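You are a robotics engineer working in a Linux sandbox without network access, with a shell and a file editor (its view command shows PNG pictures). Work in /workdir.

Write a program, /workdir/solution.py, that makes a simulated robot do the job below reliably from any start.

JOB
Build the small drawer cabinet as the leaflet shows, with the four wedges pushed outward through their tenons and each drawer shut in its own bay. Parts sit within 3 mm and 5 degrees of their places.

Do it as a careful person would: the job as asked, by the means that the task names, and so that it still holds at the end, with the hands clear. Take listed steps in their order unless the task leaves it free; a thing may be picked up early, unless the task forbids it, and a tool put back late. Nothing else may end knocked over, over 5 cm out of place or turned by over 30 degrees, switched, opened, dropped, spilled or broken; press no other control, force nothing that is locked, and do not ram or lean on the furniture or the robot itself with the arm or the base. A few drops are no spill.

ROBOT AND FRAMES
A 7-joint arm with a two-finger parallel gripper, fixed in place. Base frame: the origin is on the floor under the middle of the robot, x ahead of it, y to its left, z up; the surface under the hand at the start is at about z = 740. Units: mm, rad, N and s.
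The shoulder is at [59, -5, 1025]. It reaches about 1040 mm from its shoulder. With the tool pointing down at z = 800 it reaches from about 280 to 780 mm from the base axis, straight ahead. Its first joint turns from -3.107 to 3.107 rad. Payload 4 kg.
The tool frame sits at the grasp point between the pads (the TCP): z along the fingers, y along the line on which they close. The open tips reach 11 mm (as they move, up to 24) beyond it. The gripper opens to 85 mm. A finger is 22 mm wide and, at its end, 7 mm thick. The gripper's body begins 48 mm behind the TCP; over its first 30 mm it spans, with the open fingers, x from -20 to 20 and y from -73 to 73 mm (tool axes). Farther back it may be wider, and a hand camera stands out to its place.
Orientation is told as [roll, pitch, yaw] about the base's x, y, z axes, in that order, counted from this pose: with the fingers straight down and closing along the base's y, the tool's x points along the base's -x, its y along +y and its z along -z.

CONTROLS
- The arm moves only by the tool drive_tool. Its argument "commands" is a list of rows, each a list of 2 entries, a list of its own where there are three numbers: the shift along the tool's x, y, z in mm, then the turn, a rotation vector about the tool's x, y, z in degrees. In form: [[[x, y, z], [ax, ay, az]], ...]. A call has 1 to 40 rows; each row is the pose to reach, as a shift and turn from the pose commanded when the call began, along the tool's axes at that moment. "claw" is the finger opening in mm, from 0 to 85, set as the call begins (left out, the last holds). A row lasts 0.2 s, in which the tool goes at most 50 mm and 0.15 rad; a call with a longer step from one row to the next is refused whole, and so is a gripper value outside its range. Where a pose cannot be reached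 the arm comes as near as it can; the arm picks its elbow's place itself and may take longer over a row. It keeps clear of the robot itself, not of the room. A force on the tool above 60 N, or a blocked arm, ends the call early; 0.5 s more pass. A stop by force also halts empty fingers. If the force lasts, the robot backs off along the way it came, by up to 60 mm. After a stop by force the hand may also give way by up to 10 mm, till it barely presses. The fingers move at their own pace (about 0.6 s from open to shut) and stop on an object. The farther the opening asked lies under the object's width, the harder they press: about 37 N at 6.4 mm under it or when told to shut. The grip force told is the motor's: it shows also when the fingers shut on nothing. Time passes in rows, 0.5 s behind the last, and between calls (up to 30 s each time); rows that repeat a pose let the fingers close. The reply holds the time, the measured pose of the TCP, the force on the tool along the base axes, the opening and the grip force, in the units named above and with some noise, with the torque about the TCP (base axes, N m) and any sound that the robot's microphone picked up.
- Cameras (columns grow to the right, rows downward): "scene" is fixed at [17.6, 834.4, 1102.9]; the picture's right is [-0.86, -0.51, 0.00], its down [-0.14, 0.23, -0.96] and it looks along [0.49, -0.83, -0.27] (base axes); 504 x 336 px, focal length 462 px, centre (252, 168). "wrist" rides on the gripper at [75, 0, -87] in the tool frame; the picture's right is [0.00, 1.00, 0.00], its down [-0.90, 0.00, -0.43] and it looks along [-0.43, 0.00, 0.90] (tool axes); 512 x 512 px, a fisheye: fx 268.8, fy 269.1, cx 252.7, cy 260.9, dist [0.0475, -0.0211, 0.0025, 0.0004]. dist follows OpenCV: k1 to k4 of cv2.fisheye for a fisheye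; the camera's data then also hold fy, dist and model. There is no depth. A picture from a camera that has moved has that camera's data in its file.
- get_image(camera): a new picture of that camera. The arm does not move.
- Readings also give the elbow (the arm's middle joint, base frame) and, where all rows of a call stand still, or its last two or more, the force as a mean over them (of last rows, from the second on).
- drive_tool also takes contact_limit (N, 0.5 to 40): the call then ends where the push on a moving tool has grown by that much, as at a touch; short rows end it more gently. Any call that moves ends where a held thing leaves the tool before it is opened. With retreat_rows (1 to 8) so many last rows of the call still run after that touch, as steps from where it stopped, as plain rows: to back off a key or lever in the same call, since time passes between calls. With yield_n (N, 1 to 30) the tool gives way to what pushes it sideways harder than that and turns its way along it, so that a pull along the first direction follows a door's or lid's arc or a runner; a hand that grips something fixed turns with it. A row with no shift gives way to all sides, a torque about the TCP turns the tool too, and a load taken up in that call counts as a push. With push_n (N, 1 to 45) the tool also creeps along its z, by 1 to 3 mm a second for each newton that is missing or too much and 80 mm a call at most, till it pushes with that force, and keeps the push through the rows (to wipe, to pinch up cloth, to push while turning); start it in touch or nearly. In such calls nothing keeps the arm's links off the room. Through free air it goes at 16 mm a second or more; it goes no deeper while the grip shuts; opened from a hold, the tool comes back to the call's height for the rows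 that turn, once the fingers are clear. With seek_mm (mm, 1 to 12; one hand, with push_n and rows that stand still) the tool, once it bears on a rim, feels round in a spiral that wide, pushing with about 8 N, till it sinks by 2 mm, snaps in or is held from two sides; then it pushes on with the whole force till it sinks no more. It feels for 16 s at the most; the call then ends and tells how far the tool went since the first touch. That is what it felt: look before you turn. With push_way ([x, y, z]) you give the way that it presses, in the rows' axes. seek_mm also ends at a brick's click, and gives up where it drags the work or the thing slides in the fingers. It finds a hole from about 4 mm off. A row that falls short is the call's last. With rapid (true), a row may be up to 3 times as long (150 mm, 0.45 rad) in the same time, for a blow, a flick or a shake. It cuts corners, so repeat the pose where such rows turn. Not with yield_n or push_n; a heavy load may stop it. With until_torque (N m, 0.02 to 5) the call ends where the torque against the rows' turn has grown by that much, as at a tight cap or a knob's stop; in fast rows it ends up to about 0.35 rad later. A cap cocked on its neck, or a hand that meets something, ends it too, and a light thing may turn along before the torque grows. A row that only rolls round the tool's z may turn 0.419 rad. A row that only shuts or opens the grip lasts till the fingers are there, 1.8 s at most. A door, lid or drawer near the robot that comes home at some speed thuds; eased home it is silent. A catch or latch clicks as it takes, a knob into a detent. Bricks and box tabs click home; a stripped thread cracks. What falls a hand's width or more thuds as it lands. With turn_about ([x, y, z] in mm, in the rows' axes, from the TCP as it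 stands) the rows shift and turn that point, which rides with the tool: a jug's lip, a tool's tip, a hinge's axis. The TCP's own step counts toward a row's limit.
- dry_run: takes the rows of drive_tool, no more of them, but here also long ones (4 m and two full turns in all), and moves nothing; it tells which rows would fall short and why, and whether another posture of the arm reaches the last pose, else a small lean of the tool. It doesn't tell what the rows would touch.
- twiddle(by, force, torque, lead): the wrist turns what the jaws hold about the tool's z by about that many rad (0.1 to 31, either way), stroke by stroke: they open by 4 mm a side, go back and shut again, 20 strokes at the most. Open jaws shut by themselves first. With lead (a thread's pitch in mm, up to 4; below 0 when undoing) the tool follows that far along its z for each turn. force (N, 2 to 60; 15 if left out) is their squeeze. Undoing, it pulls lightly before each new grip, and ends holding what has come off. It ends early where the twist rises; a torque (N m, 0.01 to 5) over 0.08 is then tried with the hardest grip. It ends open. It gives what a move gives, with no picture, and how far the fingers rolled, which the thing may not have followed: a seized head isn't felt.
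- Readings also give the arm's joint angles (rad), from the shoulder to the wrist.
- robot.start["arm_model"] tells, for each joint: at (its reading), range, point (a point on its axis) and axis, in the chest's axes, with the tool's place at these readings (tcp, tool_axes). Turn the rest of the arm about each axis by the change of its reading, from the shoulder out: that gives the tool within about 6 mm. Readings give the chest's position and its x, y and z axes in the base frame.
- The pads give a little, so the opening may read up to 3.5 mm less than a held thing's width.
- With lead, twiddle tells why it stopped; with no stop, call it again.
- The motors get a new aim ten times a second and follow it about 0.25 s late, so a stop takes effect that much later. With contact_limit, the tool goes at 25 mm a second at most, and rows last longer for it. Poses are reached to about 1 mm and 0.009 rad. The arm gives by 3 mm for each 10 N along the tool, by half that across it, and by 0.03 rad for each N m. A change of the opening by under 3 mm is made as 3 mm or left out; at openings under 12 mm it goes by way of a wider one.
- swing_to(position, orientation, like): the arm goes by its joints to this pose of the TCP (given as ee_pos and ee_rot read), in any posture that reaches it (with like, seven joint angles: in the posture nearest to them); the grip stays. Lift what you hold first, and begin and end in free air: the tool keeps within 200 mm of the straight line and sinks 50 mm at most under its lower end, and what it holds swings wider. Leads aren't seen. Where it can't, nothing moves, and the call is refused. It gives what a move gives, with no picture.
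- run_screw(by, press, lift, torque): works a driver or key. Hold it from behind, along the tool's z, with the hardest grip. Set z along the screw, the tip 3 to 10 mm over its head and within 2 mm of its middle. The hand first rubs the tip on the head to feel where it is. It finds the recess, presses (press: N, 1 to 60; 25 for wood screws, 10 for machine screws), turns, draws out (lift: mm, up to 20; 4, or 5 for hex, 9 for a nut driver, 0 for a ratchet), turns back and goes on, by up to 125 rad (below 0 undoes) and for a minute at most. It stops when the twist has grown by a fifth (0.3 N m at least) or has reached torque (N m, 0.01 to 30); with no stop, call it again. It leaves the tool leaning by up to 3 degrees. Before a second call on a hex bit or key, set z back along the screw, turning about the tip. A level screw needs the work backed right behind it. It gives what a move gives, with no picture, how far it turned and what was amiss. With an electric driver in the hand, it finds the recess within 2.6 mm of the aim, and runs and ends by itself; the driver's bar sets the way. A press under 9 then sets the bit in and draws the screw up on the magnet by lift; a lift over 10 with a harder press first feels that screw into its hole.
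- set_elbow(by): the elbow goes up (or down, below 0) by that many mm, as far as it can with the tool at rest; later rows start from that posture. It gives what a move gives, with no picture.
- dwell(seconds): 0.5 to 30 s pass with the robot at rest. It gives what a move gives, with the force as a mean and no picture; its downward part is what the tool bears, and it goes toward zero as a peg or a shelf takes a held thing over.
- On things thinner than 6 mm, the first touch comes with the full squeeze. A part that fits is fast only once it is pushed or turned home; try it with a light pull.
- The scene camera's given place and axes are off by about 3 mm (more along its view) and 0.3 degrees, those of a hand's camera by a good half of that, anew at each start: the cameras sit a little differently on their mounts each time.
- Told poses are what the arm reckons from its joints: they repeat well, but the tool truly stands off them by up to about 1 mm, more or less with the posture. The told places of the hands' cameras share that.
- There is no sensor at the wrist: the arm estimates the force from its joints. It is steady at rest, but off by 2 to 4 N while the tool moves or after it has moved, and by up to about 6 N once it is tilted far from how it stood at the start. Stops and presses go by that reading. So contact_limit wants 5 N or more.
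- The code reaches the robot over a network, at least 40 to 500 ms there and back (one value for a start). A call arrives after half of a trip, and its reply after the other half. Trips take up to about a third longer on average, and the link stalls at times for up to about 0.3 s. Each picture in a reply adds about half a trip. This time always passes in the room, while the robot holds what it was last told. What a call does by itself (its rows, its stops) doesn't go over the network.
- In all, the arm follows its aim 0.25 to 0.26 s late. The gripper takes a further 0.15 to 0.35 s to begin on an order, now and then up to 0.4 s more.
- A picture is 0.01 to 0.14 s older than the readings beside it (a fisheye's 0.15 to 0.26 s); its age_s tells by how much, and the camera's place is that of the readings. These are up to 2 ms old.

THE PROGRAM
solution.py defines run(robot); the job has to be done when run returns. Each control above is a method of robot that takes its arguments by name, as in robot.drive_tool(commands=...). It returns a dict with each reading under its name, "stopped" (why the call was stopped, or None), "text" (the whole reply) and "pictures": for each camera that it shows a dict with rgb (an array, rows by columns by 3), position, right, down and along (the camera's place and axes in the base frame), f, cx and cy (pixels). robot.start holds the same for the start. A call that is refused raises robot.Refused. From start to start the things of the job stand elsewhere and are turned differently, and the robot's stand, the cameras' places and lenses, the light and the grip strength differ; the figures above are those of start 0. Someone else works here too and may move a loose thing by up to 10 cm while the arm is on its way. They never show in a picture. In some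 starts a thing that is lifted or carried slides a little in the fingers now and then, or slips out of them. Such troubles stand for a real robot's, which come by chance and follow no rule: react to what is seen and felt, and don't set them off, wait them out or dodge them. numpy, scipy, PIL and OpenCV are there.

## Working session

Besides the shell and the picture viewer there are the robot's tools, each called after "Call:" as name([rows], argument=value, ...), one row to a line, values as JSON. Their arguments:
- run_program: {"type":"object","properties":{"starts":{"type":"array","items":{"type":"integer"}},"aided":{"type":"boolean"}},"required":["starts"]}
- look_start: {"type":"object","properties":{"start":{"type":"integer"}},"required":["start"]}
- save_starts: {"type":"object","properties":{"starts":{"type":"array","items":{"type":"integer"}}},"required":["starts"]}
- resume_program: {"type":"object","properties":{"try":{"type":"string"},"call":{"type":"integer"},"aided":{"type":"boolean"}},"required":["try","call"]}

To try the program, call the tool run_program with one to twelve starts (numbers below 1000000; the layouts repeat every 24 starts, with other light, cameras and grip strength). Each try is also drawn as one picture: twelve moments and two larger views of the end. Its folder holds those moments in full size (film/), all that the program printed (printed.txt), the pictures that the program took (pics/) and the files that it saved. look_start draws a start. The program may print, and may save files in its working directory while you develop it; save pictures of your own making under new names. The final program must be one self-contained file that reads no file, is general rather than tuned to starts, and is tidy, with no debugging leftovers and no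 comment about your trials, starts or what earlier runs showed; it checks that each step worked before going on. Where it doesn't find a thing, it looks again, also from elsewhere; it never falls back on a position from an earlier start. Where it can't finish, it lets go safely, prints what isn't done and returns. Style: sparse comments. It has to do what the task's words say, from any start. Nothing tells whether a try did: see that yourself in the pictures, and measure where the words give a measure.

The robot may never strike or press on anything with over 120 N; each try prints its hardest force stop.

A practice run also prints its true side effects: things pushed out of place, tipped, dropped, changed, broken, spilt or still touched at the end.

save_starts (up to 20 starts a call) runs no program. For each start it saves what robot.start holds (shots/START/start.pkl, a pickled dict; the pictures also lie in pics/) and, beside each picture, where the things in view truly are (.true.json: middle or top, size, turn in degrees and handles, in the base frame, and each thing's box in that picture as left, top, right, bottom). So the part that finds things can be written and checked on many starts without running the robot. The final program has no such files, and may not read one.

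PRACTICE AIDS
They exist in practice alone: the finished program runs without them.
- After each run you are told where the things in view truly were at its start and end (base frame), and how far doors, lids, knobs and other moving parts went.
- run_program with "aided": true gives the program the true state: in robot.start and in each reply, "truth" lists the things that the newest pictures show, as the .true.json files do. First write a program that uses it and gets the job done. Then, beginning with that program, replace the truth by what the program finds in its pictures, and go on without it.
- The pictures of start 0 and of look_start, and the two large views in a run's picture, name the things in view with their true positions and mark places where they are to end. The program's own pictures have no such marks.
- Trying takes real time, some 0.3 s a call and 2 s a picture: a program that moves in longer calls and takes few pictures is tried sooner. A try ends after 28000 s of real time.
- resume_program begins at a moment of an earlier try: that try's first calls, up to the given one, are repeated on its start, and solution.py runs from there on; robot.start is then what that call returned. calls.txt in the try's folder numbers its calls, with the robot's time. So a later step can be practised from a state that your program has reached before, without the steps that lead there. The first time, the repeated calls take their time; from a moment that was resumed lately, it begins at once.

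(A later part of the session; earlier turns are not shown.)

```bash
cd /workdir && cat src/d_arm*.py
```

```text
# ---------------------------------------------------------------- the arm

class Trouble(Exception):
    """A step didn't work out."""


class Unseen(Trouble):
    """There is no place to look at a thing from."""


class Stuck(Trouble):
    """The hand has no way to move a thing."""


class Failure(Exception):
    """The job can't go on."""


def tool_pose(x, y, z, heading, tilt):
    """The fingers close along a level line, and lean by tilt towards the heading of the camera's side."""
    c, s, ct, st = np.cos(heading), np.sin(heading), np.cos(tilt), np.sin(tilt)
    return np.array([[c * ct, s, c * st, x], [s * ct, -c, s * st, y], [st, 0, -ct, z], [0, 0, 0, 1]])


def tool_state(T):
    heading = np.arctan2(T[0, 1], -T[1, 1])
    return np.r_[T[:3, 3], heading, np.arctan2(T[0, 2] * np.cos(heading) + T[1, 2] * np.sin(heading), -T[2, 2])]


def between(A, B, share):
    turn = Rotation.from_matrix(A[:3, :3].T @ B[:3, :3]).as_rotvec()
    return frame(A[:3, 3] + share * (B - A)[:3, 3], rot=A[:3, :3] @ spin(turn * share))


def line(A, B, step=35.0, turn=7.4):
    """Poses from just after A up to B, in steps of so many mm and degrees at the most."""
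    count = int(max(1, *np.ceil(np.divide(apart(A, B), (step, turn)))))
    return [between(A, B, k / count) for k in range(1, count + 1)]


# the robot's own mast and the head on it
MAST = Boxes([(frame(), (-50, -40, 149, 159, 700, 1600)), (frame(), (-70, 40, 75, 285, 1455, 1590))])


def flipped(q):
    """Whether the forearm or the upper arm is twisted round, with the joint next to it bent the other way."""
    return q[5] < 0 and abs(q[4]) > 1.5 or q[1] < 0 and abs(q[2]) > 1.5


class Chain:
    """The joints. They follow a path as the arm does, by the least joint motion."""

    def __init__(self, start):
        model = start['arm_model']
        chest = frame(start['chest position'], rot=np.array(start['chest axes']).T)
        self.at, self.range = np.array(model['at']), np.array(model['range'])
        self.points, self.axes = apply(chest, model['point']), unit(np.array(model['axis']) @ chest[:3, :3].T)
        self.tool = chest @ frame(model['tcp'], rot=Rotation.from_matrix(np.array(model['tool_axes']).T).as_matrix())
        self.shoulder = np.r_[self.points[0, :2], self.points[1, 2]]
        self.hand = np.linalg.norm(self.points[5] - self.tool[:3, 3])
        self.range += np.outer([0.05, 0.05, 0.05, 0.03, 0.08, 0.04, 0], (1, -1))
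        self.range[3, 0] = 0.22

    def forward(self, q):
        R, t, points, axes = np.eye(3), np.zeros(3), [], []
        for point, axis, turn in zip(self.points, self.axes, spin(self.axes * (q - self.at)[:, None])):
            points.append(R @ point + t)
            axes.append(R @ axis)
            R = R @ turn
            t = points[-1] - R @ point
        return frame(t, rot=R) @ self.tool, np.array(points), np.array(axes)

    def follow(self, q, T):
        """The joints and their places at a nearby pose, or None where one comes to its end."""
        before = q
        for _ in range(6):
            now, points, axes = self.forward(q)
            error = np.r_[(T - now)[:3, 3] / 1000, Rotation.from_matrix(T[:3, :3] @ now[:3, :3].T).as_rotvec()]
            if np.abs(error).max() < 0.002:
                fine = (q >= self.range[:, 0]).all() and (q <= self.range[:, 1]).all()
                return (q, points) if fine and np.abs(q - before).max() < 0.7 else None
            J = np.hstack([np.cross(axes, now[:3, 3] - points) / 1000, axes]).T
            step = J.T @ np.linalg.solve(J @ J.T + 1e-6 * np.eye(6), error)
            if not self.range[6, 0] < q[6] + step[6] < self.range[6, 1]:
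                J[:, 6] = 0
                step = J.T @ np.linalg.solve(J @ J.T + 1e-6 * np.eye(6), error)
            q = q + step
        return None

    def wrist(self, T):
        """With the elbow up: the wrist's distance from the shoulder, and the forearm's axes, along and inward."""
        wrist = T[:3, 3] - self.hand * T[:3, 2] - self.shoulder
        d = np.linalg.norm(wrist)
        c = np.clip((d * d + FOREARM ** 2 - UPPER_ARM ** 2) / (2 * d * FOREARM), -1, 1)
        s, out, up = np.sqrt(1 - c * c), wrist / d, unit(Z - wrist * wrist[2] / d ** 2)
        return d, c * out - s * up, -s * out - c * up

    def slack(self, T):
        """By how many mm the wrist lies within the arm's reach."""
        d, forearm, _ = self.wrist(T)
        return min(d - 250, 728 - d, 200 * (1.97 - np.arccos(np.clip(forearm @ T[:3, 2], -1, 1))))

    def strain(self, T):
        """A price for a wrist that is straight or bent backwards, or an elbow over the shoulder, where joints spin."""
        _, forearm, inward = self.wrist(T)
        wrist = T[:3, 3] - self.hand * T[:3, 2] - self.shoulder
        elbow = (wrist - FOREARM * forearm)[:2] @ unit(wrist[:2]) / UPPER_ARM
        return 6 * max(0, 0.35 - np.arctan2(inward @ T[:3, 2], forearm @ T[:3, 2])) + 8 * max(0, 0.05 - elbow)

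    def sag(self, q):
        """How far the elbow can rise with the wrist at rest, without coming near the mast."""
        points = self.forward(q)[1]
        axis = unit(points[5] - self.shoulder)
        hub = self.shoulder + axis * (axis @ (points[3] - self.shoulder))
        top = hub + unit(Z - axis * axis[2]) * np.linalg.norm(points[3] - hub)
        near = MAST.distance(np.array([top, points[3]])).min(0)
        return top[2] - points[3, 2] if near[0] > min(70, near[1]) else 0.0

    def polar(self, point):
        x, y = point[:2] - self.shoulder[:2]
        return np.hypot(x, y), np.arctan2(y, x)

    def place(self, radius, azimuth):
        return self.shoulder[0] + radius * np.cos(azimuth), self.shoulder[1] + radius * np.sin(azimuth)


class Planner:
    """Finds a way for a body (balls in the tool's frame) among solids; if it can, also for where a load may slide to."""

    def __init__(self, chain, solids, body, step, hazard=None, slid=None):
        self.chain, self.solids, self.body, self.step, self.hazard = chain, solids, body, step, hazard
        self.random, self.slid = np.random.default_rng(0), None if slid is None else Planner(chain, solids, slid, step)

    def clearance(self, T, enough=30.0):
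        return self.solids.clearance(np.c_[apply(T, self.body[:, :3]), self.body[:, 3]], enough)

    def posture(self, q, poses):
        """The joints after the poses, or None where the arm can't follow or its links come too near."""
        def links(points):
            return np.vstack([np.linspace(points[2], points[3], 3), np.linspace(points[3], points[5], 6)[1:]])

        least = min(63, MAST.distance(links(self.chain.forward(q)[1])).min() - 1)
        for T in poses:
            found = self.chain.follow(q, T)
            if found is None:
                return None
            q, points = found[0], links(found[1])
            if MAST.distance(points).min() < least or self.solids.clearance(np.c_[points, np.full(8, 58.0)]) < 5:
                return None
        return q

    def sketch(self, a, b):
        """A random way between two states in radius, azimuth, height, heading and tilt."""
        pick, chance = self.random.uniform, lambda p: self.random.random() < p
        b = b.copy()
        if chance(0.35):
            b[3] -= 2 * np.pi * np.sign(b[3] - a[3] + 1e-9)
        low = min(a[2], b[2])
        height = low + (max(1150, a[2], b[2]) - low) * pick() ** 2
        rise, sink, out, back = a.copy(), b.copy(), a.copy(), b.copy()
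        for near, via in ((rise, out), (sink, back)):
            if chance(0.5):
                via[0] = pick(340, 640)
            if chance(0.25):
                via[1] += pick(-0.4, 0.4)
            if chance(0.3):
                via[4] *= pick(-0.2, 0.6)
            if height < via[2] and chance(0.35):
                near[:2], via[2] = via[:2], height
            else:
                via[2] = max(via[2], height)
                near[2] += (via[2] - near[2]) * self.random.choice([0, 1, pick()])
        if chance(0.5):
            out[3], back[3] = a[3] + np.sort(pick(0, 1, 2)) * (b[3] - a[3])
        return np.array([a, rise, out, back, sink, b])

    def lengths(self, way):
        d = np.diff(way, axis=0)
        shift = np.sqrt(d[:, 0] ** 2 + (d[:, 1] * np.maximum(way[1:, 0], way[:-1, 0])) ** 2 + d[:, 2] ** 2)
        return np.maximum(shift / self.step, np.hypot(d[:, 3], d[:, 4]) / 0.13)

    def effort(self, way):
        if self.hazard is None:
            return np.ceil(self.lengths(way)).sum()
        radius, azimuth, height = np.linspace(way[:-1], way[1:], 7).T[:3]
        return self.lengths(way) @ (1 + self.hazard(np.stack([*self.chain.place(radius, azimuth), height], -1)).mean(1))

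    def route(self, q, A, B, then=(), easy=False, may_flip=False):
        """Poses from A to B, from where the arm can go on through the poses then. Without q, joints don't count."""
        def clear(way, margin, slid):
            counts = np.ceil(self.lengths(way) - 1e-6).astype(int)
            states = [s for p, r, n in zip(way, way[1:], counts) for s in np.linspace(p, r, n + 1)[1:]]
            poses = [tool_pose(*self.chain.place(*s[:2]), *s[2:]) for s in states[:-1]]
            if not self.blocked(poses, ends, margin, 0.12):
                poses = [T for P, Q in zip([A] + poses, poses + [B]) for T in line(P, Q, 48)]
                return None if self.grazes([A] + poses, 0.04) or slid and slid.grazes([A] + poses, 0.3) else poses

        def followed(poses, twists):
            if q is None:
                return True
            last = self.posture(q, poses + after)
            return (last is not None and flipped(last) <= may_flip
                    and (np.abs(last[:5:2]) < np.maximum((2.2, *twists), np.abs(q[:5:2]))).all())

        a, b = (np.r_[self.chain.polar(s), s[2:]] for s in (tool_state(A), tool_state(B)))
        b[3] = a[3] + wrap(b[3] - a[3])
        ways = sorted([np.array([a, b])] + [self.sketch(a, b) for _ in range(600)], key=self.effort)
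        ends = [(T[:3, 3], T[:3, :3], self.clearance(T) - 1) for T in (A, B)]
        after = [T for P, Q in zip([B, *then], then) for T in line(P, Q)]
        demands = [(22, (1.5, 1.5), self.slid), (10, (1.5, 2.2), self.slid), (10, (1.5, 2.2), None), (5, (2.2, 3.0), None)]
        for margin, twists, slid in dict.fromkeys(demands[:1] if easy else demands):
            misses, skip = {}, {}
            for k, way in enumerate(ways):
                turn = round(way[-1, 3], 2)
                poses = k >= skip.get(turn, 0) and clear(way, margin, slid)
                if poses and followed(poses, twists):
                    for other in self.variants(way) if self.hazard and len(way) > 2 else ():
                        safer = clear(other, margin, slid)
                        if safer and followed(safer, twists):
                            way[:], poses = other, safer
                    if self.hazard: note('route', margin, slid is not None)  # dbg
                    return poses
                if poses:
                    misses[turn] = misses.get(turn, 0) + 1
                    skip[turn] = k + 4 * misses[turn]
        return None

    def variants(self, way):
        """Ways that take less effort than a way does at the time, and differ less and less from it."""
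        for size in np.linspace(1.2, 0.3, 320):
            other, first = way.copy(), self.random.integers(1, 5)
            step = size * self.random.normal(size=5) * (50, 0.09, 50, 0.4, 0.15) * (self.random.random(5) < 0.45)
            other[first:min(5, first + self.random.integers(1, 5))] += step
            if self.effort(other) < 0.99 * self.effort(way):
                yield other

    def grazes(self, poses, growth):
        """Whether the body comes too near in one of those steps in which a thin thing could be skipped."""
        gaps = [self.clearance(T) for T in poses]
        close = [T for P, Q, a, b in zip(poses, poses[1:], gaps, gaps[1:]) if a + b < apart(P, Q) @ np.array([1, 2.5])
                 for T in line(P, Q, 6, 2)]
        return self.blocked(close[:-1], [(poses[k][:3, 3], poses[k][:3, :3], gaps[k] - 1) for k in (0, -1)], 4, growth)

    def blocked(self, poses, ends, margin, growth):
        """Whether a pose comes too near. From the ends on, the gap has to grow to the margin."""
        for k in self.random.permutation(len(poses)):
            T = poses[k]
            need = min(margin, *(gap + growth * (np.linalg.norm(T[:3, 3] - p) + 40 * np.abs(T[:3, :3] - R).max())
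                                 for p, R, gap in ends))
            if self.chain.slack(T) < 0 or self.clearance(T, margin) < need:
                return True
        return False


class Arm:
    """The robot's controls, and the pose that it was last told to take (aim)."""

    def __init__(self, robot):
        self.robot, self.chain, self.mount = robot, Chain(robot.start), np.eye(4)
        self.read(robot.start)
        self.aim, self.raised, self.settled = self.tool, None, 0
        hand_eye = inv(self.tool) @ camera_pose(robot.start['pictures']['wrist'])
        self.hand_eye = HAND_EYE if np.less(apart(hand_eye, HAND_EYE), (2.5, 0.6)).all() else hand_eye

    def read(self, reply):
        self.tool = frame(reply['ee_pos'], rot=Rotation.from_euler('xyz', reply['ee_rot']).as_matrix() @ READ_ZERO)
        self.gap, self.q = reply['finger_gap'], np.array(reply['joint angles'])
        self.force, self.reply = np.array(reply['force']), reply

    def drive(self, poses, **options):
        """Goes through the poses and tells whether it got to the last."""
        for first in range(0, len(poses), 40):
            start = self.aim
            rows = [inv(start) @ T for T in poses[first:first + 40]]
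            commands = [[T[:3, 3].tolist(), Rotation.from_matrix(T[:3, :3]).as_rotvec(degrees=True).tolist()]
                        for T in rows]
            self.read(self.robot.drive_tool(commands=commands, **options))
            last = start @ rows[-1]
            self.aim = frame(last[:3, 3], rot=Rotation.from_matrix(last[:3, :3]).as_matrix())
            shift, turn = apart(self.aim, self.tool)
            if self.reply['stopped'] or shift > 7 or turn > 4:
                note('stop', self.reply['stopped'], 'off %.1f %.1f' % (shift, turn), self.force, self.q)  # dbg
                self.aim, self.settled = self.halt([start] + poses[first:first + 40]), 0
                return False
        return True

    def halt(self, poses):
        """The aim after a stop: on the poses' line, as far along as the tool got."""
        way = [T for A, B in zip(poses, poses[1:]) for T in line(A, B, 0.3 if apart(A, self.tool)[0] < 12 else 50)]
        nearest = min(way, key=lambda T: np.linalg.norm((T - self.tool)[:3, 3]))
        return nearest if np.less(apart(nearest, self.tool), (2.5, 1.5)).all() else self.tool

    def settle(self):
        """In free air: draws the remembered aim towards the measured pose, the more the sooner after a stop."""
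        step, share = inv(self.aim) @ self.tool, max(0.22, 1 / (1.4 + self.settled))
        if np.greater(apart(self.aim, self.tool), (2.5, 0.9)).any():
            share, self.settled = 1.0, 0
        self.aim = nudged(self.aim, share * np.r_[step[:3, 3], Rotation.from_matrix(step[:3, :3]).as_rotvec()])
        self.settled += 1

    def glide(self, poses, **options):
        """Like drive, but it sets off and comes to rest gently."""
        poses = [between(self.aim, poses[0], 0.35)] + poses
        return self.drive(poses[:-1] + [between(*poses[-2:], 0.7)] + poses[-1:] * 2, **options)

    def move(self, T, step=30.0, **options):
        return self.glide(line(self.aim, T, step), **options)

    def claw(self, opening):
        self.drive([self.aim], claw=float(opening))

    def raise_elbow(self):
        sag = self.chain.sag(self.q)
        if sag > 15 and self.reply is not self.raised:
            before = self.q  # dbg
            self.read(self.robot.set_elbow(by=float(min(sag + 5, 400))))
            self.raised = self.reply
            note('elbow', round(sag), round(self.chain.sag(self.q)), before, self.q, pose(inv(self.aim) @ self.tool))  # dbg
            if apart(self.aim, self.tool)[0] > 2.5:
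                self.aim = self.tool

    def swing(self, T, like):
        angles = Rotation.from_matrix(T[:3, :3] @ READ_ZERO).as_euler('xyz')
        self.read(self.robot.swing_to(position=T[:3, 3].tolist(), orientation=angles.tolist(),
                                      like=list(map(float, like))))
        self.aim = T if apart(T, self.tool)[0] < 4 else self.tool

    def untwisting(self):
        """The postures in which a twisted upper arm or forearm turns back, with the joint next to it nearly straight."""
        q, postures = self.q, []
        if q[1] < 0.1 and abs(q[2]) > 1.2:
            postures += [np.r_[q[0], -0.05, q[2:]], np.r_[wrap(q[0] - q[2]), 0.05, 0, q[3:]]]
            q = postures[-1]
        if abs(q[4]) > 1.5:
            azimuth = self.chain.polar(self.chain.forward(q)[1][5])[1]
            straight = np.r_[azimuth, 0.35, 0, 1.45, q[4], 0.25 * np.sign(q[5]), q[6]]
            postures += [(q + straight) / 2, straight, np.r_[straight[:4], 0, 0.25, np.clip(wrap(q[4] + q[6]), -3, 3)]]
        return [(self.chain.forward(posture)[0], posture) for posture in postures]

    def stand_up(self, T):
        """Goes to a high pose with the elbow up."""
        azimuth = self.chain.polar(T[:3, 3])[1]
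        self.swing(T, [azimuth, 0.35, 0, 1.4, 0, 1.4, wrap(tool_state(T)[3] - azimuth)])

    def calibrate(self, view):
        """Corrects the camera's told place by where the open fingers show. Tells whether they do."""
        view, limits = view.of_hand(), spread(6, 6, 6, 0.3, 0.3, 0.3)
        fit = Fit([view], pads_shape(), view.tool, limits, (), self.hand_eye[:3, 3])
        fit = Fit([view], pads_shape(), fit.T, limits, (), self.hand_eye[:3, 3], False)
        if fit.score > 0.7:
            self.mount[:] = inv(view.told) @ view.tool @ inv(fit.T) @ view.told
        note('calibrated', round(fit.score, 2), pose(self.mount))  # dbg
        return fit.score > 0.7

    def look(self):
        view = View(self.robot.get_image(camera='wrist')['pictures']['wrist'], self.hand_eye, self.gap, self.mount)
        self.tool = view.tool
        return view
```

```bash
cd /workdir && cat src/e_plan*.py
```

```text
# ---------------------------------------------------------------- grips and seats

# the tool's pose in the part's frame, the offset from which the open fingers come, the part's axis that is up,
# and how the part rolls as the fingers shut
Grip = namedtuple('Grip', 'T away width opening cost up roll', defaults=[Z, np.eye(4)])


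def grip_options(kind, base, headings, width, openings, options, rest=np.eye(4)):
    """Each option: offset towards the camera's side, height of the fingertips, tilt in degrees and cost."""
    grips, height = [], apply(rest, SHAPES[kind].corners)[:, 2].max()
    for heading, (offset, low, tilt, cost), (k, opening) in itertools.product(headings, options, enumerate(openings)):
        h, t, reach = np.radians(heading), np.radians(tilt), tip_reach(width)
        ahead = np.array([np.cos(h), np.sin(h), 0])
        at = (*base, low + reach * np.cos(t) + 11 * abs(np.sin(t))) + ahead * (offset - (reach - 8) * np.sin(t))
        away = Z * max(40.0, height - low + 14)
        if kind == 'back' and tilt < 0:
            away = ahead * (130 - offset) + 8 * Z
        grips.append(Grip(inv(rest) @ tool_pose(*at, h, t), away, width, opening, cost + 0.6 * k, rest[2, :3]))
    return grips


def tilted(offset, low, tilts, cost=0.0):
    return [(offset, low, tilt, cost + abs(tilt) / 25) for tilt in tilts]


LENGTHWISE, CROSSWISE = (0, 180), (90, -90)
CARRY_ONLY = 10.0


def side_grips(inward):
    return [grip for heading, cost in ((inward, 0), (inward + 180, 1.5))
            for grip in grip_options('left side', (0, 0), [heading], 66, (80,), tilted(0, 155, (0, 12, -10), cost))]


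def fallen_grips(kind, which, point, axis, width, low, tilts, cost=CARRY_ONLY):
    """Grips along an axis of a part that lies in one of its other rests."""
    grips = []
    for rest in (RESTS[kind][k] for k in which):
        x, y, _ = rest[:3, :3] @ axis
        headings = np.degrees(np.arctan2(y, x)) + np.array(CROSSWISE)
        grips += grip_options(kind, apply(rest, point)[:2], headings, width, [min(85, width + 14)],
                              tilted(0, low, tilts, cost), rest)
    return grips


DRAWER_GRIPS = [grip for base, headings, width, openings, options in (
    ((0, -26), (-90,), 58, (74, 68), [(0, 9, -24, 0), (0, 9, -32, 0.6), (-2, 9, -18, 0.6)]),
    ((0, -26), (90,), 58, (74, 68), [(0, 9, 48, 1.5), (0, 9, 58, 2)]),
    ((0, 0), CROSSWISE, 58, (74, 68), tilted(0, 14, (0, 20, 40, 55), 2)),
    ((-27, 0), CROSSWISE, 4, (18,), tilted(0, 20, (0, 25, 50), 4)),
    ((27, 0), CROSSWISE, 4, (18,), tilted(0, 20, (0, 25, 50), 4)),
    ((0, -36), LENGTHWISE, 6, (18,), tilted(0, 27, (0, 25, 50), 4)))
    for grip in grip_options(DRAWERS[0], base, headings, width, openings, options)]
GRIPS = {
    'plinth': grip_options('plinth', (0, -2.5), CROSSWISE, 59.2, (62.2,), [(0, 18.3, 0, 0)]),
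    'left side': side_grips(0), 'right side': side_grips(180),
    'back': grip_options('back', (0, 0), LENGTHWISE, 6, (22,),
                         [(45, 94, 0, 0.6), (25, 95, -15, 0), (18, 96, -24, 0.5), (12, 96, -30, 1)]),
    'divider': grip_options('divider', (0, 0), CROSSWISE, 9, (22,),
                            [(0, 19, 0, 0), (0, 19, -15, 0.7), (-16, 18, 33, 1), (-20, 18, 27, 1.3),
                             (-16, 18, 45, 2), (-8, 22, 18, 1), (-8, 23, 33, 1.6), (20, 19, 0, 0.8), (-20, 19, 0, 1),
                             (14, 19, -15, 1)]),
    'shelf': grip_options('shelf', (0, -36), LENGTHWISE, 6, (20,), tilted(-12, 10.5, (0,)) + tilted(0, 10.5, (15, 30, 45))),
    'top': (grip_options('top', (0, 0), LENGTHWISE, 12, (28,), tilted(0, 16, (0, 15, 30, 45)))
            + grip_options('top', (0, 0), CROSSWISE, 66, (80,), tilted(0, 15, (0, 20, 35, 45, 55, 62), 1))),
    'wedge': (grip_options('wedge', (0, -16), [90], 10, (24, 18), tilted(0, 2, (0, 12, -12, 25, 33, 40, 52)))
              + grip_options('wedge', (0, -16), [-90], 10, (24, 18), tilted(0, 2, (0, 12, 25, 33, 40, 52), CARRY_ONLY))
              + grip_options('wedge', (0, 0), LENGTHWISE, 48, (62,),
                             tilted(0, 2, (0, 25, 40, 52, 62), CARRY_ONLY + 2) + tilted(5, 2, (33,), CARRY_ONLY + 2))),
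    **dict.fromkeys(DRAWERS, DRAWER_GRIPS)}
ROLLS = (0, 25, 46, 55, 65, -27, -36, -44)
POKES = (0, 18, 36, 52, -18, -30)
for kinds, *how in ((('left side', 'right side'), (0, 1), (0, 0, 170), Y, 66, 1.5, (55, 63, 70), 2),
                    (('left side', 'right side'), (0, 1), (0, 0, 170), Y, 66, 1.5, (0, 25, -25)),
                    (('left side', 'right side'), (0, 1), (0, 0, -13), Y, 50, 1.5, (0, 25, -25), CARRY_ONLY + 3),
                    (('divider',), (1,), (0, 0, 24.5), Y, 72, 1.5, ROLLS),
                    (('divider',), (1,), (0, 0, 24.5), Z, 49, 1.5, (0, 25, 50)),
                    (('divider',), (2,), (0, 0, 24.5), X, 9, 26, ROLLS),
                    (('wedge',), (1, 2), (0, 0, 7), Y, 48, 1.5, (0, 25, 58, 65, 72)),
                    (('wedge',), (1, 2), (0, -10, 7), Z, 14, 1.5, (0, 25, 50)),
                    (('wedge',), (3,), (0, 0, 6), Y, 48, 1.5, (0, 25, 58, 65, 72)),
                    (('wedge',), (3,), (0, -16, 6), X, 10, 1.5, (0, 25, 50)),
                    (('wedge',), (4, 5), (0, 0, 8), X, 10, 22, ROLLS),
                    (DRAWERS, (1, 2), (0, 0, 20), Y, 78, 37, ROLLS),
                    (DRAWERS, (3,), (0, 0, 20), X, 58, 32, ROLLS),
                    (DRAWERS, (4,), (0, 0, 20), X, 58, 12, ROLLS)):
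    GRIPS.update({kind: GRIPS[kind] + fallen_grips(kind, *how) for kind in kinds})


def grips_for(kind, T):
    """The grips for a part that lies like this, the cheapest first."""
    return sorted((grip for grip in GRIPS[kind] if lean_of(T, grip.up) < 48), key=lambda grip: grip.cost)


def level_grips(thing):
    """Grips for a thing that leans or lies on another: along a level line, and not as deep."""
    for grip, rise in itertools.product(grips_for(thing.kind, thing.T), (0, 2, 4)):
        closing = (thing.T @ grip.T)[:3, 1]
        turn = frame(thing.centre, rot=spin(np.arcsin(closing[2]) * unit(np.cross(Z, closing))))
        yield grip._replace(T=shifted(grip.T, rise * grip.up), cost=grip.cost % CARRY_ONLY + rise / 2,
                            roll=inv(thing.T) @ turn @ shifted(thing.T, -thing.centre))


def hand_at(T, grip, offset):
    """The tool's pose for a grip, drawn off by an offset that counts as if the part stood upright."""
    G, way = T @ grip.T, apply(frame(yaw=yaw_of(T)), offset)
    return shifted(G, way - G[:3, 1] * (G[:3, 1] @ way))


def pinched(grip, tool, T):
    """A part's pose in the tool's frame once the fingers have shut on it, which squares it to their pads."""
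    off = inv(tool) @ T @ grip.T
    return frame(off[:3, 3] * (1, 0, 1), rot=spin(Rotation.from_matrix(off[:3, :3]).as_rotvec() * Y)) @ inv(grip.T)


def headroom(rest, grip):
    """How far over a rest a part that was taken lying otherwise has to be let go, for the hand to stay clear."""
    if lean_of(rest, grip.up) < 48:
        return 0.0
    balls = moved_balls(rest @ grip.T, gripper_balls(grip.width))
    return max(0.0, 2.5 - (balls[:, 2] - balls[:, 3]).min()) if abs((rest @ grip.T)[2, 1]) < 0.2 else np.inf


def pusher(gap, y, z, tilt, cost):
    """A way to push a drawer, with the fingertips' leading corner at y, z in the drawer's frame."""
    T = tool_pose(0, 0, 0, -np.pi / 2, np.radians(tilt))
    return Grip(shifted(T, (0, y, z) - apply(T, (-11, 0, tip_reach(gap)))), -62 * Y, gap, gap, cost)


PUSHERS = [pusher(26, -39, 18, -36, 0), pusher(26, -39, 16, -30, 0.3), pusher(26, -39, 20, -45, 0.6),
           *[pusher(0, -55, 14, tilt, 1.5) for tilt in (-16, -22, -30)]]

# a part's pose in the plinth's frame, the turns that leave it the same, and offsets on its way in:
# where it waits, where it is lined up, and where it is let go
Seat = namedtuple('Seat', 'index name kind T turns wait ready free way')


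def seats():
    def seat(name, kind, x, y, z, wait, ready, turns=(0,), yaw=0, free=(0, 0, 0)):
        way = unit(np.subtract(free, ready)).round()
        return Seat(0, name, kind, frame((x, y, 24 + z), yaw), turns, *np.array([wait, ready, free, way], float))

    steps = [seat(kind, kind, x, 0, 0, (0, 0, 34), (0, 0, 19)) for kind, x in (('right side', 105), ('left side', -105))]
    steps.append(seat('back', 'back', 0, 37, 0, (0, 12, 164), (0, -0.7, 159), LENGTHWISE))
    steps += [seat('bottom divider', 'divider', x, -2.5, -7, (0, -10, 22), (0, 0, 11), LENGTHWISE) for x in (34.5, -34.5)]
    for level, z in (('lower', 42), ('upper', 97)):
        steps.append(seat(level + ' shelf', 'shelf', 0, -6, z, (0, -98, 0), (0, -83, 0), free=(0, -0.8, 0)))
        steps.append(seat(level + ' divider', 'divider', 0, -2.5, z + 5, (0, -10, 30), (0, 0, 22), LENGTHWISE))
    steps.append(seat('top', 'top', 0, 0, 151.2, (0, -105, 56), (0, 0, 46), LENGTHWISE))
    steps += [seat('wedge', 'wedge', 101 * k, y, 163.2, (-35 * k, 0, 34), (-34 * k, 0, 0), yaw=-90 * k)
              for y in (20, -20) for k in (1, -1)]
    steps += [seat(kind, kind, x, -5, 0, (0, -93, 8), (0, -84, 1), free=(0, -38, 0))
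              for kind, x in zip(DRAWERS, (-69, 0, 69))]
    return [step._replace(index=k) for k, step in enumerate(steps)]


def entry_poses(seat):
    """From where a part is lined up to where it is guided. The back goes in one corner after the other."""
    if seat.kind == 'back':
        steps = (-2, -0.7, 159, 2), (-2, -0.7, 151, 2), (1.8, -0.5, 151, 2), (1.8, -0.5, 143.5, 2), (0, -0.2, 138, 0)
        return [seat.T @ frame(step[:3], rot=spin(Y * np.radians(step[3]))) for step in steps]
    depths = (0, 18) if (seat.free - seat.ready) @ seat.way > 25 else (0,)
    return [shifted(seat.T, seat.ready + depth * seat.way) for depth in depths]


def assembly(filled, blank=()):
    """The plinth with the parts in these seats. Those in the blank ones have no edges."""
    shapes = [(Shape(*SHAPES[seat.kind].boxes) if seat in blank else SHAPES[seat.kind], seat.T) for seat in filled]
    return joined([(SHAPES['plinth'], frame())] + shapes)


SEATS = seats()
STAGES = [assembly(SEATS[:k]) for k in range(len(SEATS) + 1)]
TOP = next(seat for seat in SEATS if seat.kind == 'top')
PUSHED = ('shelf', *DRAWERS)


class Thing:
    def __init__(self, kind, T, shape=None, racked=False):
        self.kind, self.shape, self.T = kind, shape or SHAPES[kind], T
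        self.racked, self.origin, self.unsure, self.lost = racked, T, False, False

    def boxes(self):
        return [(self.T, box) for box in self.shape.boxes]

    @property
    def centre(self):
        return apply(self.T, self.shape.middle)


def release_opening(grip):
    return min(grip.opening, grip.width + 8)


def seat_pose(site, seat, turn, offset):
    return site @ shifted(seat.T @ frame(yaw=turn), offset)


class Layout:
    """What is known to stand where, and what the arm can do there. A price tells how awkward that is."""

    def __init__(self, chain):
        self.chain, self.things, self.cabinet, self.room, self.barred, self.leaflet = chain, [], None, None, [], []
        self.walls, self.furniture = [(frame((0, 0, TABLE)), (-2000, 2000, -2000, 2000, -100, 270))], []

    def furnish(self, room):
        """The rack is fixed to the table, so it tells where the table's edges, the walls and the stores are."""
        self.room = room
        self.walls = [(room, box) for box in ((-2000, 2000, -2000, 2000, -100, 0), (860, 1000, -2000, 2000, 0, 1500),
                                              (-2000, 2000, 470, 600, 0, 1500))]
        self.furniture = [(room, (-700, -280, -150, 130, 0, 45)), (room, (-700, -420, 170, 470, 0, 270))]
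        self.furniture += [(room @ T, box) for kind, T in STANDS for box in SHAPES[kind].boxes]

    def cover(self, *without):
        return self.furniture + [box for thing in self.things if thing not in without for box in thing.boxes()]

    def solids(self, *without, extra=()):
        return Boxes(self.walls + self.cover(*without) + list(extra))

    def later(self, thing, site, seat):
        """The solids round a thing when its turn comes, with some room to spare round the cabinet."""
        stage = [(site, np.add(box, (-6, 6, -6, 6, 0, 0))) for box in STAGES[seat.index].boxes]
        return self.solids(thing, self.cabinet, extra=stage)

    def on_table(self, shape, T):
        corners = apply(inv(self.room) @ T, shape.corners)
        return (corners[:, :2] > (-270, -222)).all() and (corners[:, :2] < (840, 400)).all()

    def fallen(self, thing):
        """Whether a loose thing does not stand upright on the table."""
        return not thing.racked and (lean_of(thing.T) > 2 or abs(thing.T[2, 3] - self.room[2, 3]) > 2)

    def hazard(self, points):
        """How bad a fall from these points would be: worse from high up, and near the table's edge."""
        _, y, height = np.moveaxis(apply(inv(self.room), points), -1, 0)
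        return height / 100 + 25 * np.clip((0.4 * height - y - 195) / 80, 0, 1) ** 2

    def price(self, solids, poses, gap, least, spare=3.0):
        slack = min(self.chain.slack(T) for T in poses)
        barred = sum(any(np.less(apart(T, B), (25, 6)).all() for T in poses[:2])
                     for B in self.barred if np.abs(B - poses[0]).max() < 200)
        if slack < spare or barred > 1:
            return np.inf
        clearance = solids.clearance(np.vstack([moved_balls(T, gripper_balls(gap)) for T in poses]), least + 3)
        price = max(0, 30 - slack) / 15 + (least + 3 - clearance) / 3 + self.chain.strain(poses[0]) / 2 + 8 * barred
        return price if clearance >= least else np.inf

    def pick_price(self, T, grip, solids, least=1.0):
        poses = [hand_at(T, grip, offset) for offset in (25 * Z, *np.linspace(grip.away, 0 * Z, 4))]
        return self.price(solids, poses, grip.opening, least, least - 0.5)

    def can_pick(self, thing, solids):
        return any(self.pick_price(thing.T, grip, solids) < np.inf for grip in grips_for(thing.kind, thing.T))

    def picks(self, thing, solids):
        """The grips that a thing can be carried by, each with its price."""
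        def priced(grips):
            picks = [(g.cost % CARRY_ONLY / 2 + self.pick_price(thing.T @ g.roll, g, solids), g) for g in grips]
            return [pick for pick in picks if pick[0] < np.inf]

        picks = priced(grips_for(thing.kind, thing.T))
        return priced(level_grips(thing)) if not picks and thing in self.things and self.fallen(thing) else picks

    def seat_price(self, site, seat, turn, grip, solids):
        poses = [seat_pose(site, seat, turn, offset) @ grip.T
                 for offset in (seat.wait, *np.linspace(seat.ready, seat.free, 4))]
        price = self.price(solids, poses, grip.width, 0.8)
        return price + self.price(solids, poses[-1:], release_opening(grip), 0.3) / 2 if price < np.inf else price

    def pushers(self, site, seat, solids):
        """The ways to push a drawer or a shelf home, the cheapest first."""
        grips = [grip for grip in PUSHERS if grip.width or seat.kind in DRAWERS]
        prices = [grip.cost + self.price(solids, [site @ seat.T @ shifted(grip.T, offset)
                                                  for offset in np.linspace(grip.away, -3 * Y, 4)], grip.width, 0.8)
                  for grip in grips]
        return [grips[k] for k in np.argsort(prices) if prices[k] < np.inf]

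    def plans(self, T, site, seat, solids, count=3, rest=np.eye(4)):
        """The cheapest ways to take a part from a pose (None: from anywhere, in a rest) straight to its seat."""
        plans = []
        if seat.kind in DRAWERS and not self.pushers(site, seat, solids):
            return plans
        for grip in grips_for(seat.kind, rest if T is None else T):
            if grip.cost >= (plans[count - 1][0] if len(plans) >= count else np.inf) or grip.cost >= CARRY_ONLY:
                break
            price = grip.cost + (0 if T is None else self.pick_price(T, grip, solids))
            for turn in seat.turns if price < np.inf else ():
                total = price + self.seat_price(site, seat, turn, grip, solids)
                if total < np.inf:
                    plans = sorted(plans + [(total, grip, turn)], key=lambda plan: plan[0])
        return plans

    def cheapest(self, T, site, seat, solids):
        return min((plan[0] for plan in self.plans(T, site, seat, solids, 1)), default=np.inf)

    def queue(self, kind, site):
        """The things of a kind in the order of use: those that the growing cabinet would hem in come first."""
        return sorted((t for t in self.things if t.kind == kind),
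                      key=lambda t: np.linalg.norm(t.centre - site[:3, 3]) + 1000 * t.racked)

    def way_in(self, site, seat):
        """The balls of a part on its way to the seat."""
        return np.vstack([moved_balls(seat_pose(site, seat, 0, offset), SHAPES[seat.kind].balls())
                          for offset in (seat.wait, seat.ready)])

    def site_price(self, site):
        """How awkward the whole job is with the plinth here, if the loose parts were out of the way."""
        racked, total = [t for t in self.things if t.racked], 0.0
        for seat in SEATS[-3:] + SEATS[:-3]:
            stage, options = Thing('plinth', site, STAGES[seat.index]), []
            for part in [t for t in self.queue(seat.kind, site) if t in racked] or [None]:
                others = [box for t in racked if t is not part and seat.kind not in DRAWERS for box in t.boxes()]
                if Boxes(self.furniture + others).clearance(self.way_in(site, seat)) > 4:
                    solids = Boxes(self.walls + self.furniture + others + stage.boxes())
                    options += [(price, part) for price, _, _ in self.plans(part and part.T, site, seat, solids, 1)]
                if options:
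                    break
            if not options:
                return np.inf
            total, racked = total + options[0][0], [t for t in racked if t is not options[0][1]]
        return total

    def crowd(self, balls, margin, *without):
        """The loose things that lie within a margin of the balls."""
        return [t for t in self.things
                if not t.racked and t not in without and Boxes(t.boxes()).clearance(balls) < margin]

    def trapped(self, site):
        """The loose things that the plinth would lie on here, or keep the hand from before and after the back is in."""
        balls, loose = moved_balls(site, SHAPES['plinth'].balls()), [t for t in self.things if not t.racked]
        stages = [self.solids(*gone, extra=Thing('plinth', site, STAGES[k]).boxes())
                  for k, gone in ((0, loose), (3, self.things))]
        return [t for t in self.crowd(balls, 70, self.cabinet)
                if Boxes(t.boxes()).clearance(balls) < 9 or not any(self.can_pick(t, solids) for solids in stages)]

    def hindrance(self, site):
        return sum(1 if self.can_pick(t, self.solids(t)) else 25 for t in self.trapped(site))

    def site(self):
        """The best place to move the plinth to, its price and the grip for it."""
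        plinth, balls = self.cabinet, SHAPES['plinth'].balls()
        loose = [t for t in self.things if not t.racked]
        fixed, solids, here = Boxes(self.cover(*loose)), self.solids(*loose), inv(self.room) @ plinth.T
        small, large = (Boxes([box for t in loose if t is not plinth and (t.kind == 'wedge') == wedge
                               for box in t.boxes()]) for wedge in (True, False))
        grips = [grip for _, grip in self.picks(plinth, self.solids(plinth))]
        sites, best = [], (np.inf, None, None)
        for x, y, yaw in grid(span(-100, 125, 25), span(-100, 80, 20), span(-50, 50, 10)):
            site = self.room @ frame(here[:3, 3] + (x, y, 0), yaw)
            body = moved_balls(site, balls)
            if self.on_table(SHAPES['plinth'], site) and fixed.clearance(body, 12) >= 12:
                crowded = 3 * (small.clearance(body, 9) < 9) + 7 * (large.clearance(body, 9) < 9)
                sites.append((np.hypot(x, y) / 40 + abs(yaw) / 20 + crowded, site))
        for effort, site in sorted(sites, key=lambda pair: pair[0]):
            if effort + 9 > best[0]:
                break
            carries = [(self.pick_price(site, grip, solids), grip) for grip in grips]
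            price, grip = min(carries, key=lambda pair: pair[0], default=(np.inf, None))
            effort += self.hindrance(site) if price < np.inf else np.inf
            if effort + 9 < best[0]:
                best = min(best, (effort + self.site_price(site), site, grip), key=lambda option: option[0])
        return best

    def spot(self, thing, seat, site, held=None):
        """A free place from where a thing can get on to its seat, as near upright as can be, and the grip for it."""
        stage = Thing('plinth', site, STAGES[seat.index])
        lane = [(site, (-135, 135, -165 if seat.kind in DRAWERS else -65, 65, 0, 30))]
        now, later = self.solids(thing), self.later(thing, site, seat)
        picks = [(0, held)] if held else self.picks(thing, now)
        for rest in sorted(RESTS[thing.kind], key=lambda rest: round(lean_of(rest) / 90)):
            better = [other for other in RESTS[thing.kind] if lean_of(other) < lean_of(rest) - 45]
            onward = [plan[1] for plan in self.plans(None, site, seat, Boxes(self.walls + stage.boxes()), 4, rest)]
            onward += [grip for grip in grips_for(thing.kind, rest) if any(headroom(r, grip) < 10 for r in better)]
            carries = [(price, grip, headroom(rest, grip)) for price, grip in picks if headroom(rest, grip) < 10]
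            if carries and onward and lean_of(rest) < lean_of(thing.T) + 45:
                T, grip = self.place(thing, rest, carries, onward, Boxes(self.cover(thing) + lane), now, later)
                if grip:
                    return T, grip
        return None

    def place(self, thing, rest, carries, onward, taken, now, later):
        places = apply(self.room, grid(span(-240, 810, 25), span(-195, 330, 25), [0]))
        efforts = np.array([np.linalg.norm(p - thing.T[:3, 3]) / 200 + abs(self.chain.polar(p)[0] - 560) / 120
                            for p in places]) + self.hazard(places + 80 * Z) / 3
        width = np.ptp(apply(rest, thing.shape.corners), axis=0)[:2].min()
        roomy = taken.distance(places + 10 * Z).min(0) > width / 2 + 16
        balls, best = thing.shape.balls(), (np.inf, None, None)
        least = min(price + drop / 3 for price, _, drop in carries) + min(grip.cost % CARRY_ONLY for grip in onward)
        for effort, place in sorted(zip(efforts[roomy], places[roomy].tolist()))[:400]:
            if effort + least > best[0] - 1:
                break
            for yaw in range(0, 360, 30):
                T = frame(place, yaw_of(self.room) + yaw) @ rest
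                gap = taken.clearance(moved_balls(T, balls))
                if gap < 14 or not self.on_table(thing.shape, T):
                    continue
                final = min(grip.cost % CARRY_ONLY + self.pick_price(T, grip, later) for grip in onward)
                for price, grip, drop in carries:
                    price += effort + final + drop / 3 + (30 - gap) / 12
                    if price < best[0]:
                        price += self.pick_price(shifted(T, Z * drop), grip, now)
                        best = min(best, (price, shifted(T, Z * drop), grip), key=lambda spot: spot[0])
        return best[1:]

    def fingertips(self, points, solids):
        """The tool's poses with the shut fingertips at one of the points, the cheapest first."""
        found = []
        for (k, point), (heading, tilt) in itertools.product(enumerate(points), grid(range(0, 360, 30), POKES)):
            T = tool_pose(0, 0, 0, *np.radians([heading, tilt]))
            T = shifted(T, point - apply(T, (-11 * np.sign(tilt), 0, tip_reach(0))))
            found.append((np.sqrt(k) + abs(tilt) / 30 + self.price(solids, [T, shifted(T, 30 * Z)], 0, 1.5), T))
        return [T for price, T in sorted(found, key=lambda pair: pair[0]) if price < np.inf][:60]

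    def on_top(self, thing):
        """The tool's poses to press on a thing, unless it lies too steep for that."""
        balls, points = moved_balls(thing.T, thing.shape.balls()), []
        sides = (thing.T[:3, :3] * (thing.shape.hi - thing.shape.lo)).T[np.argsort(thing.shape.lo - thing.shape.hi)[:2]]
        for point in thing.centre + 0.3 * np.array(sorted(grid(*[(0, -1, 1)] * 2), key=np.linalg.norm)) @ sides:
            distance = np.linalg.norm((balls[:, :3] - point)[:, :2], axis=1)
            points.append(np.r_[point[:2], balls[distance < distance.min() + 6, 2:].sum(1).max()])
        steep = min(lean_of(thing.T, rest[2, :3]) for rest in RESTS[thing.kind]) > 25
        return [] if steep else self.fingertips(points, self.solids(thing))

    def behind(self, thing, ahead):
        """The tool's poses to push a thing ahead from."""
        offsets = moved_balls(thing.T, thing.shape.balls())[:, :3] - thing.centre
        rear = thing.centre + offsets[np.argmin(offsets @ ahead + np.linalg.norm(np.cross(offsets, ahead), axis=1))]
        rear[2] = max(rear[2] - 4, self.room[2, 3] + 3)
        return self.fingertips([rear - gap * ahead + rise * Z for rise in (0, 4) for gap in (18, 28)], self.solids())

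    def way_out(self, thing):
        """Where to touch a thing that the fingers don't get round, how to move it to where they do, and if by pressing."""
        solids, balls, options = self.solids(thing), thing.shape.balls(), []
        least = min(0, solids.clearance(moved_balls(thing.T, balls))) - 2
        for way in grid(*[span(-160, 160, 20)] * 2, [0]) @ self.cabinet.T[:3, :3].T:
            steps, end = np.linspace(0 * Z, way, 9)[1:], Thing(thing.kind, shifted(thing.T, way))
            if (way.any() and self.hazard(end.centre) < 2
                    and all(solids.clearance(moved_balls(shifted(thing.T, step), balls)) > least for step in steps)):
                count = len(self.picks(end, solids))
                options += [(np.linalg.norm(way) / 25 - min(count, 5), way)] * (count > 0)
        ways, presses = [way for _, way in sorted(options, key=lambda option: option[0])[:30]], self.on_top(thing)
        for pressing, way in itertools.product((True, False), ways):
            for T in presses if pressing else self.behind(thing, unit(way)):
                steps = np.linspace(0 * Z, way if pressing else way + 12 * unit(way), 9)[1:]
                if self.price(solids, [shifted(T, step) for step in (*steps, steps[-1] + 30 * Z)], 0, 1.5) < np.inf:
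                    return T, steps[-1], pressing
        return None
```

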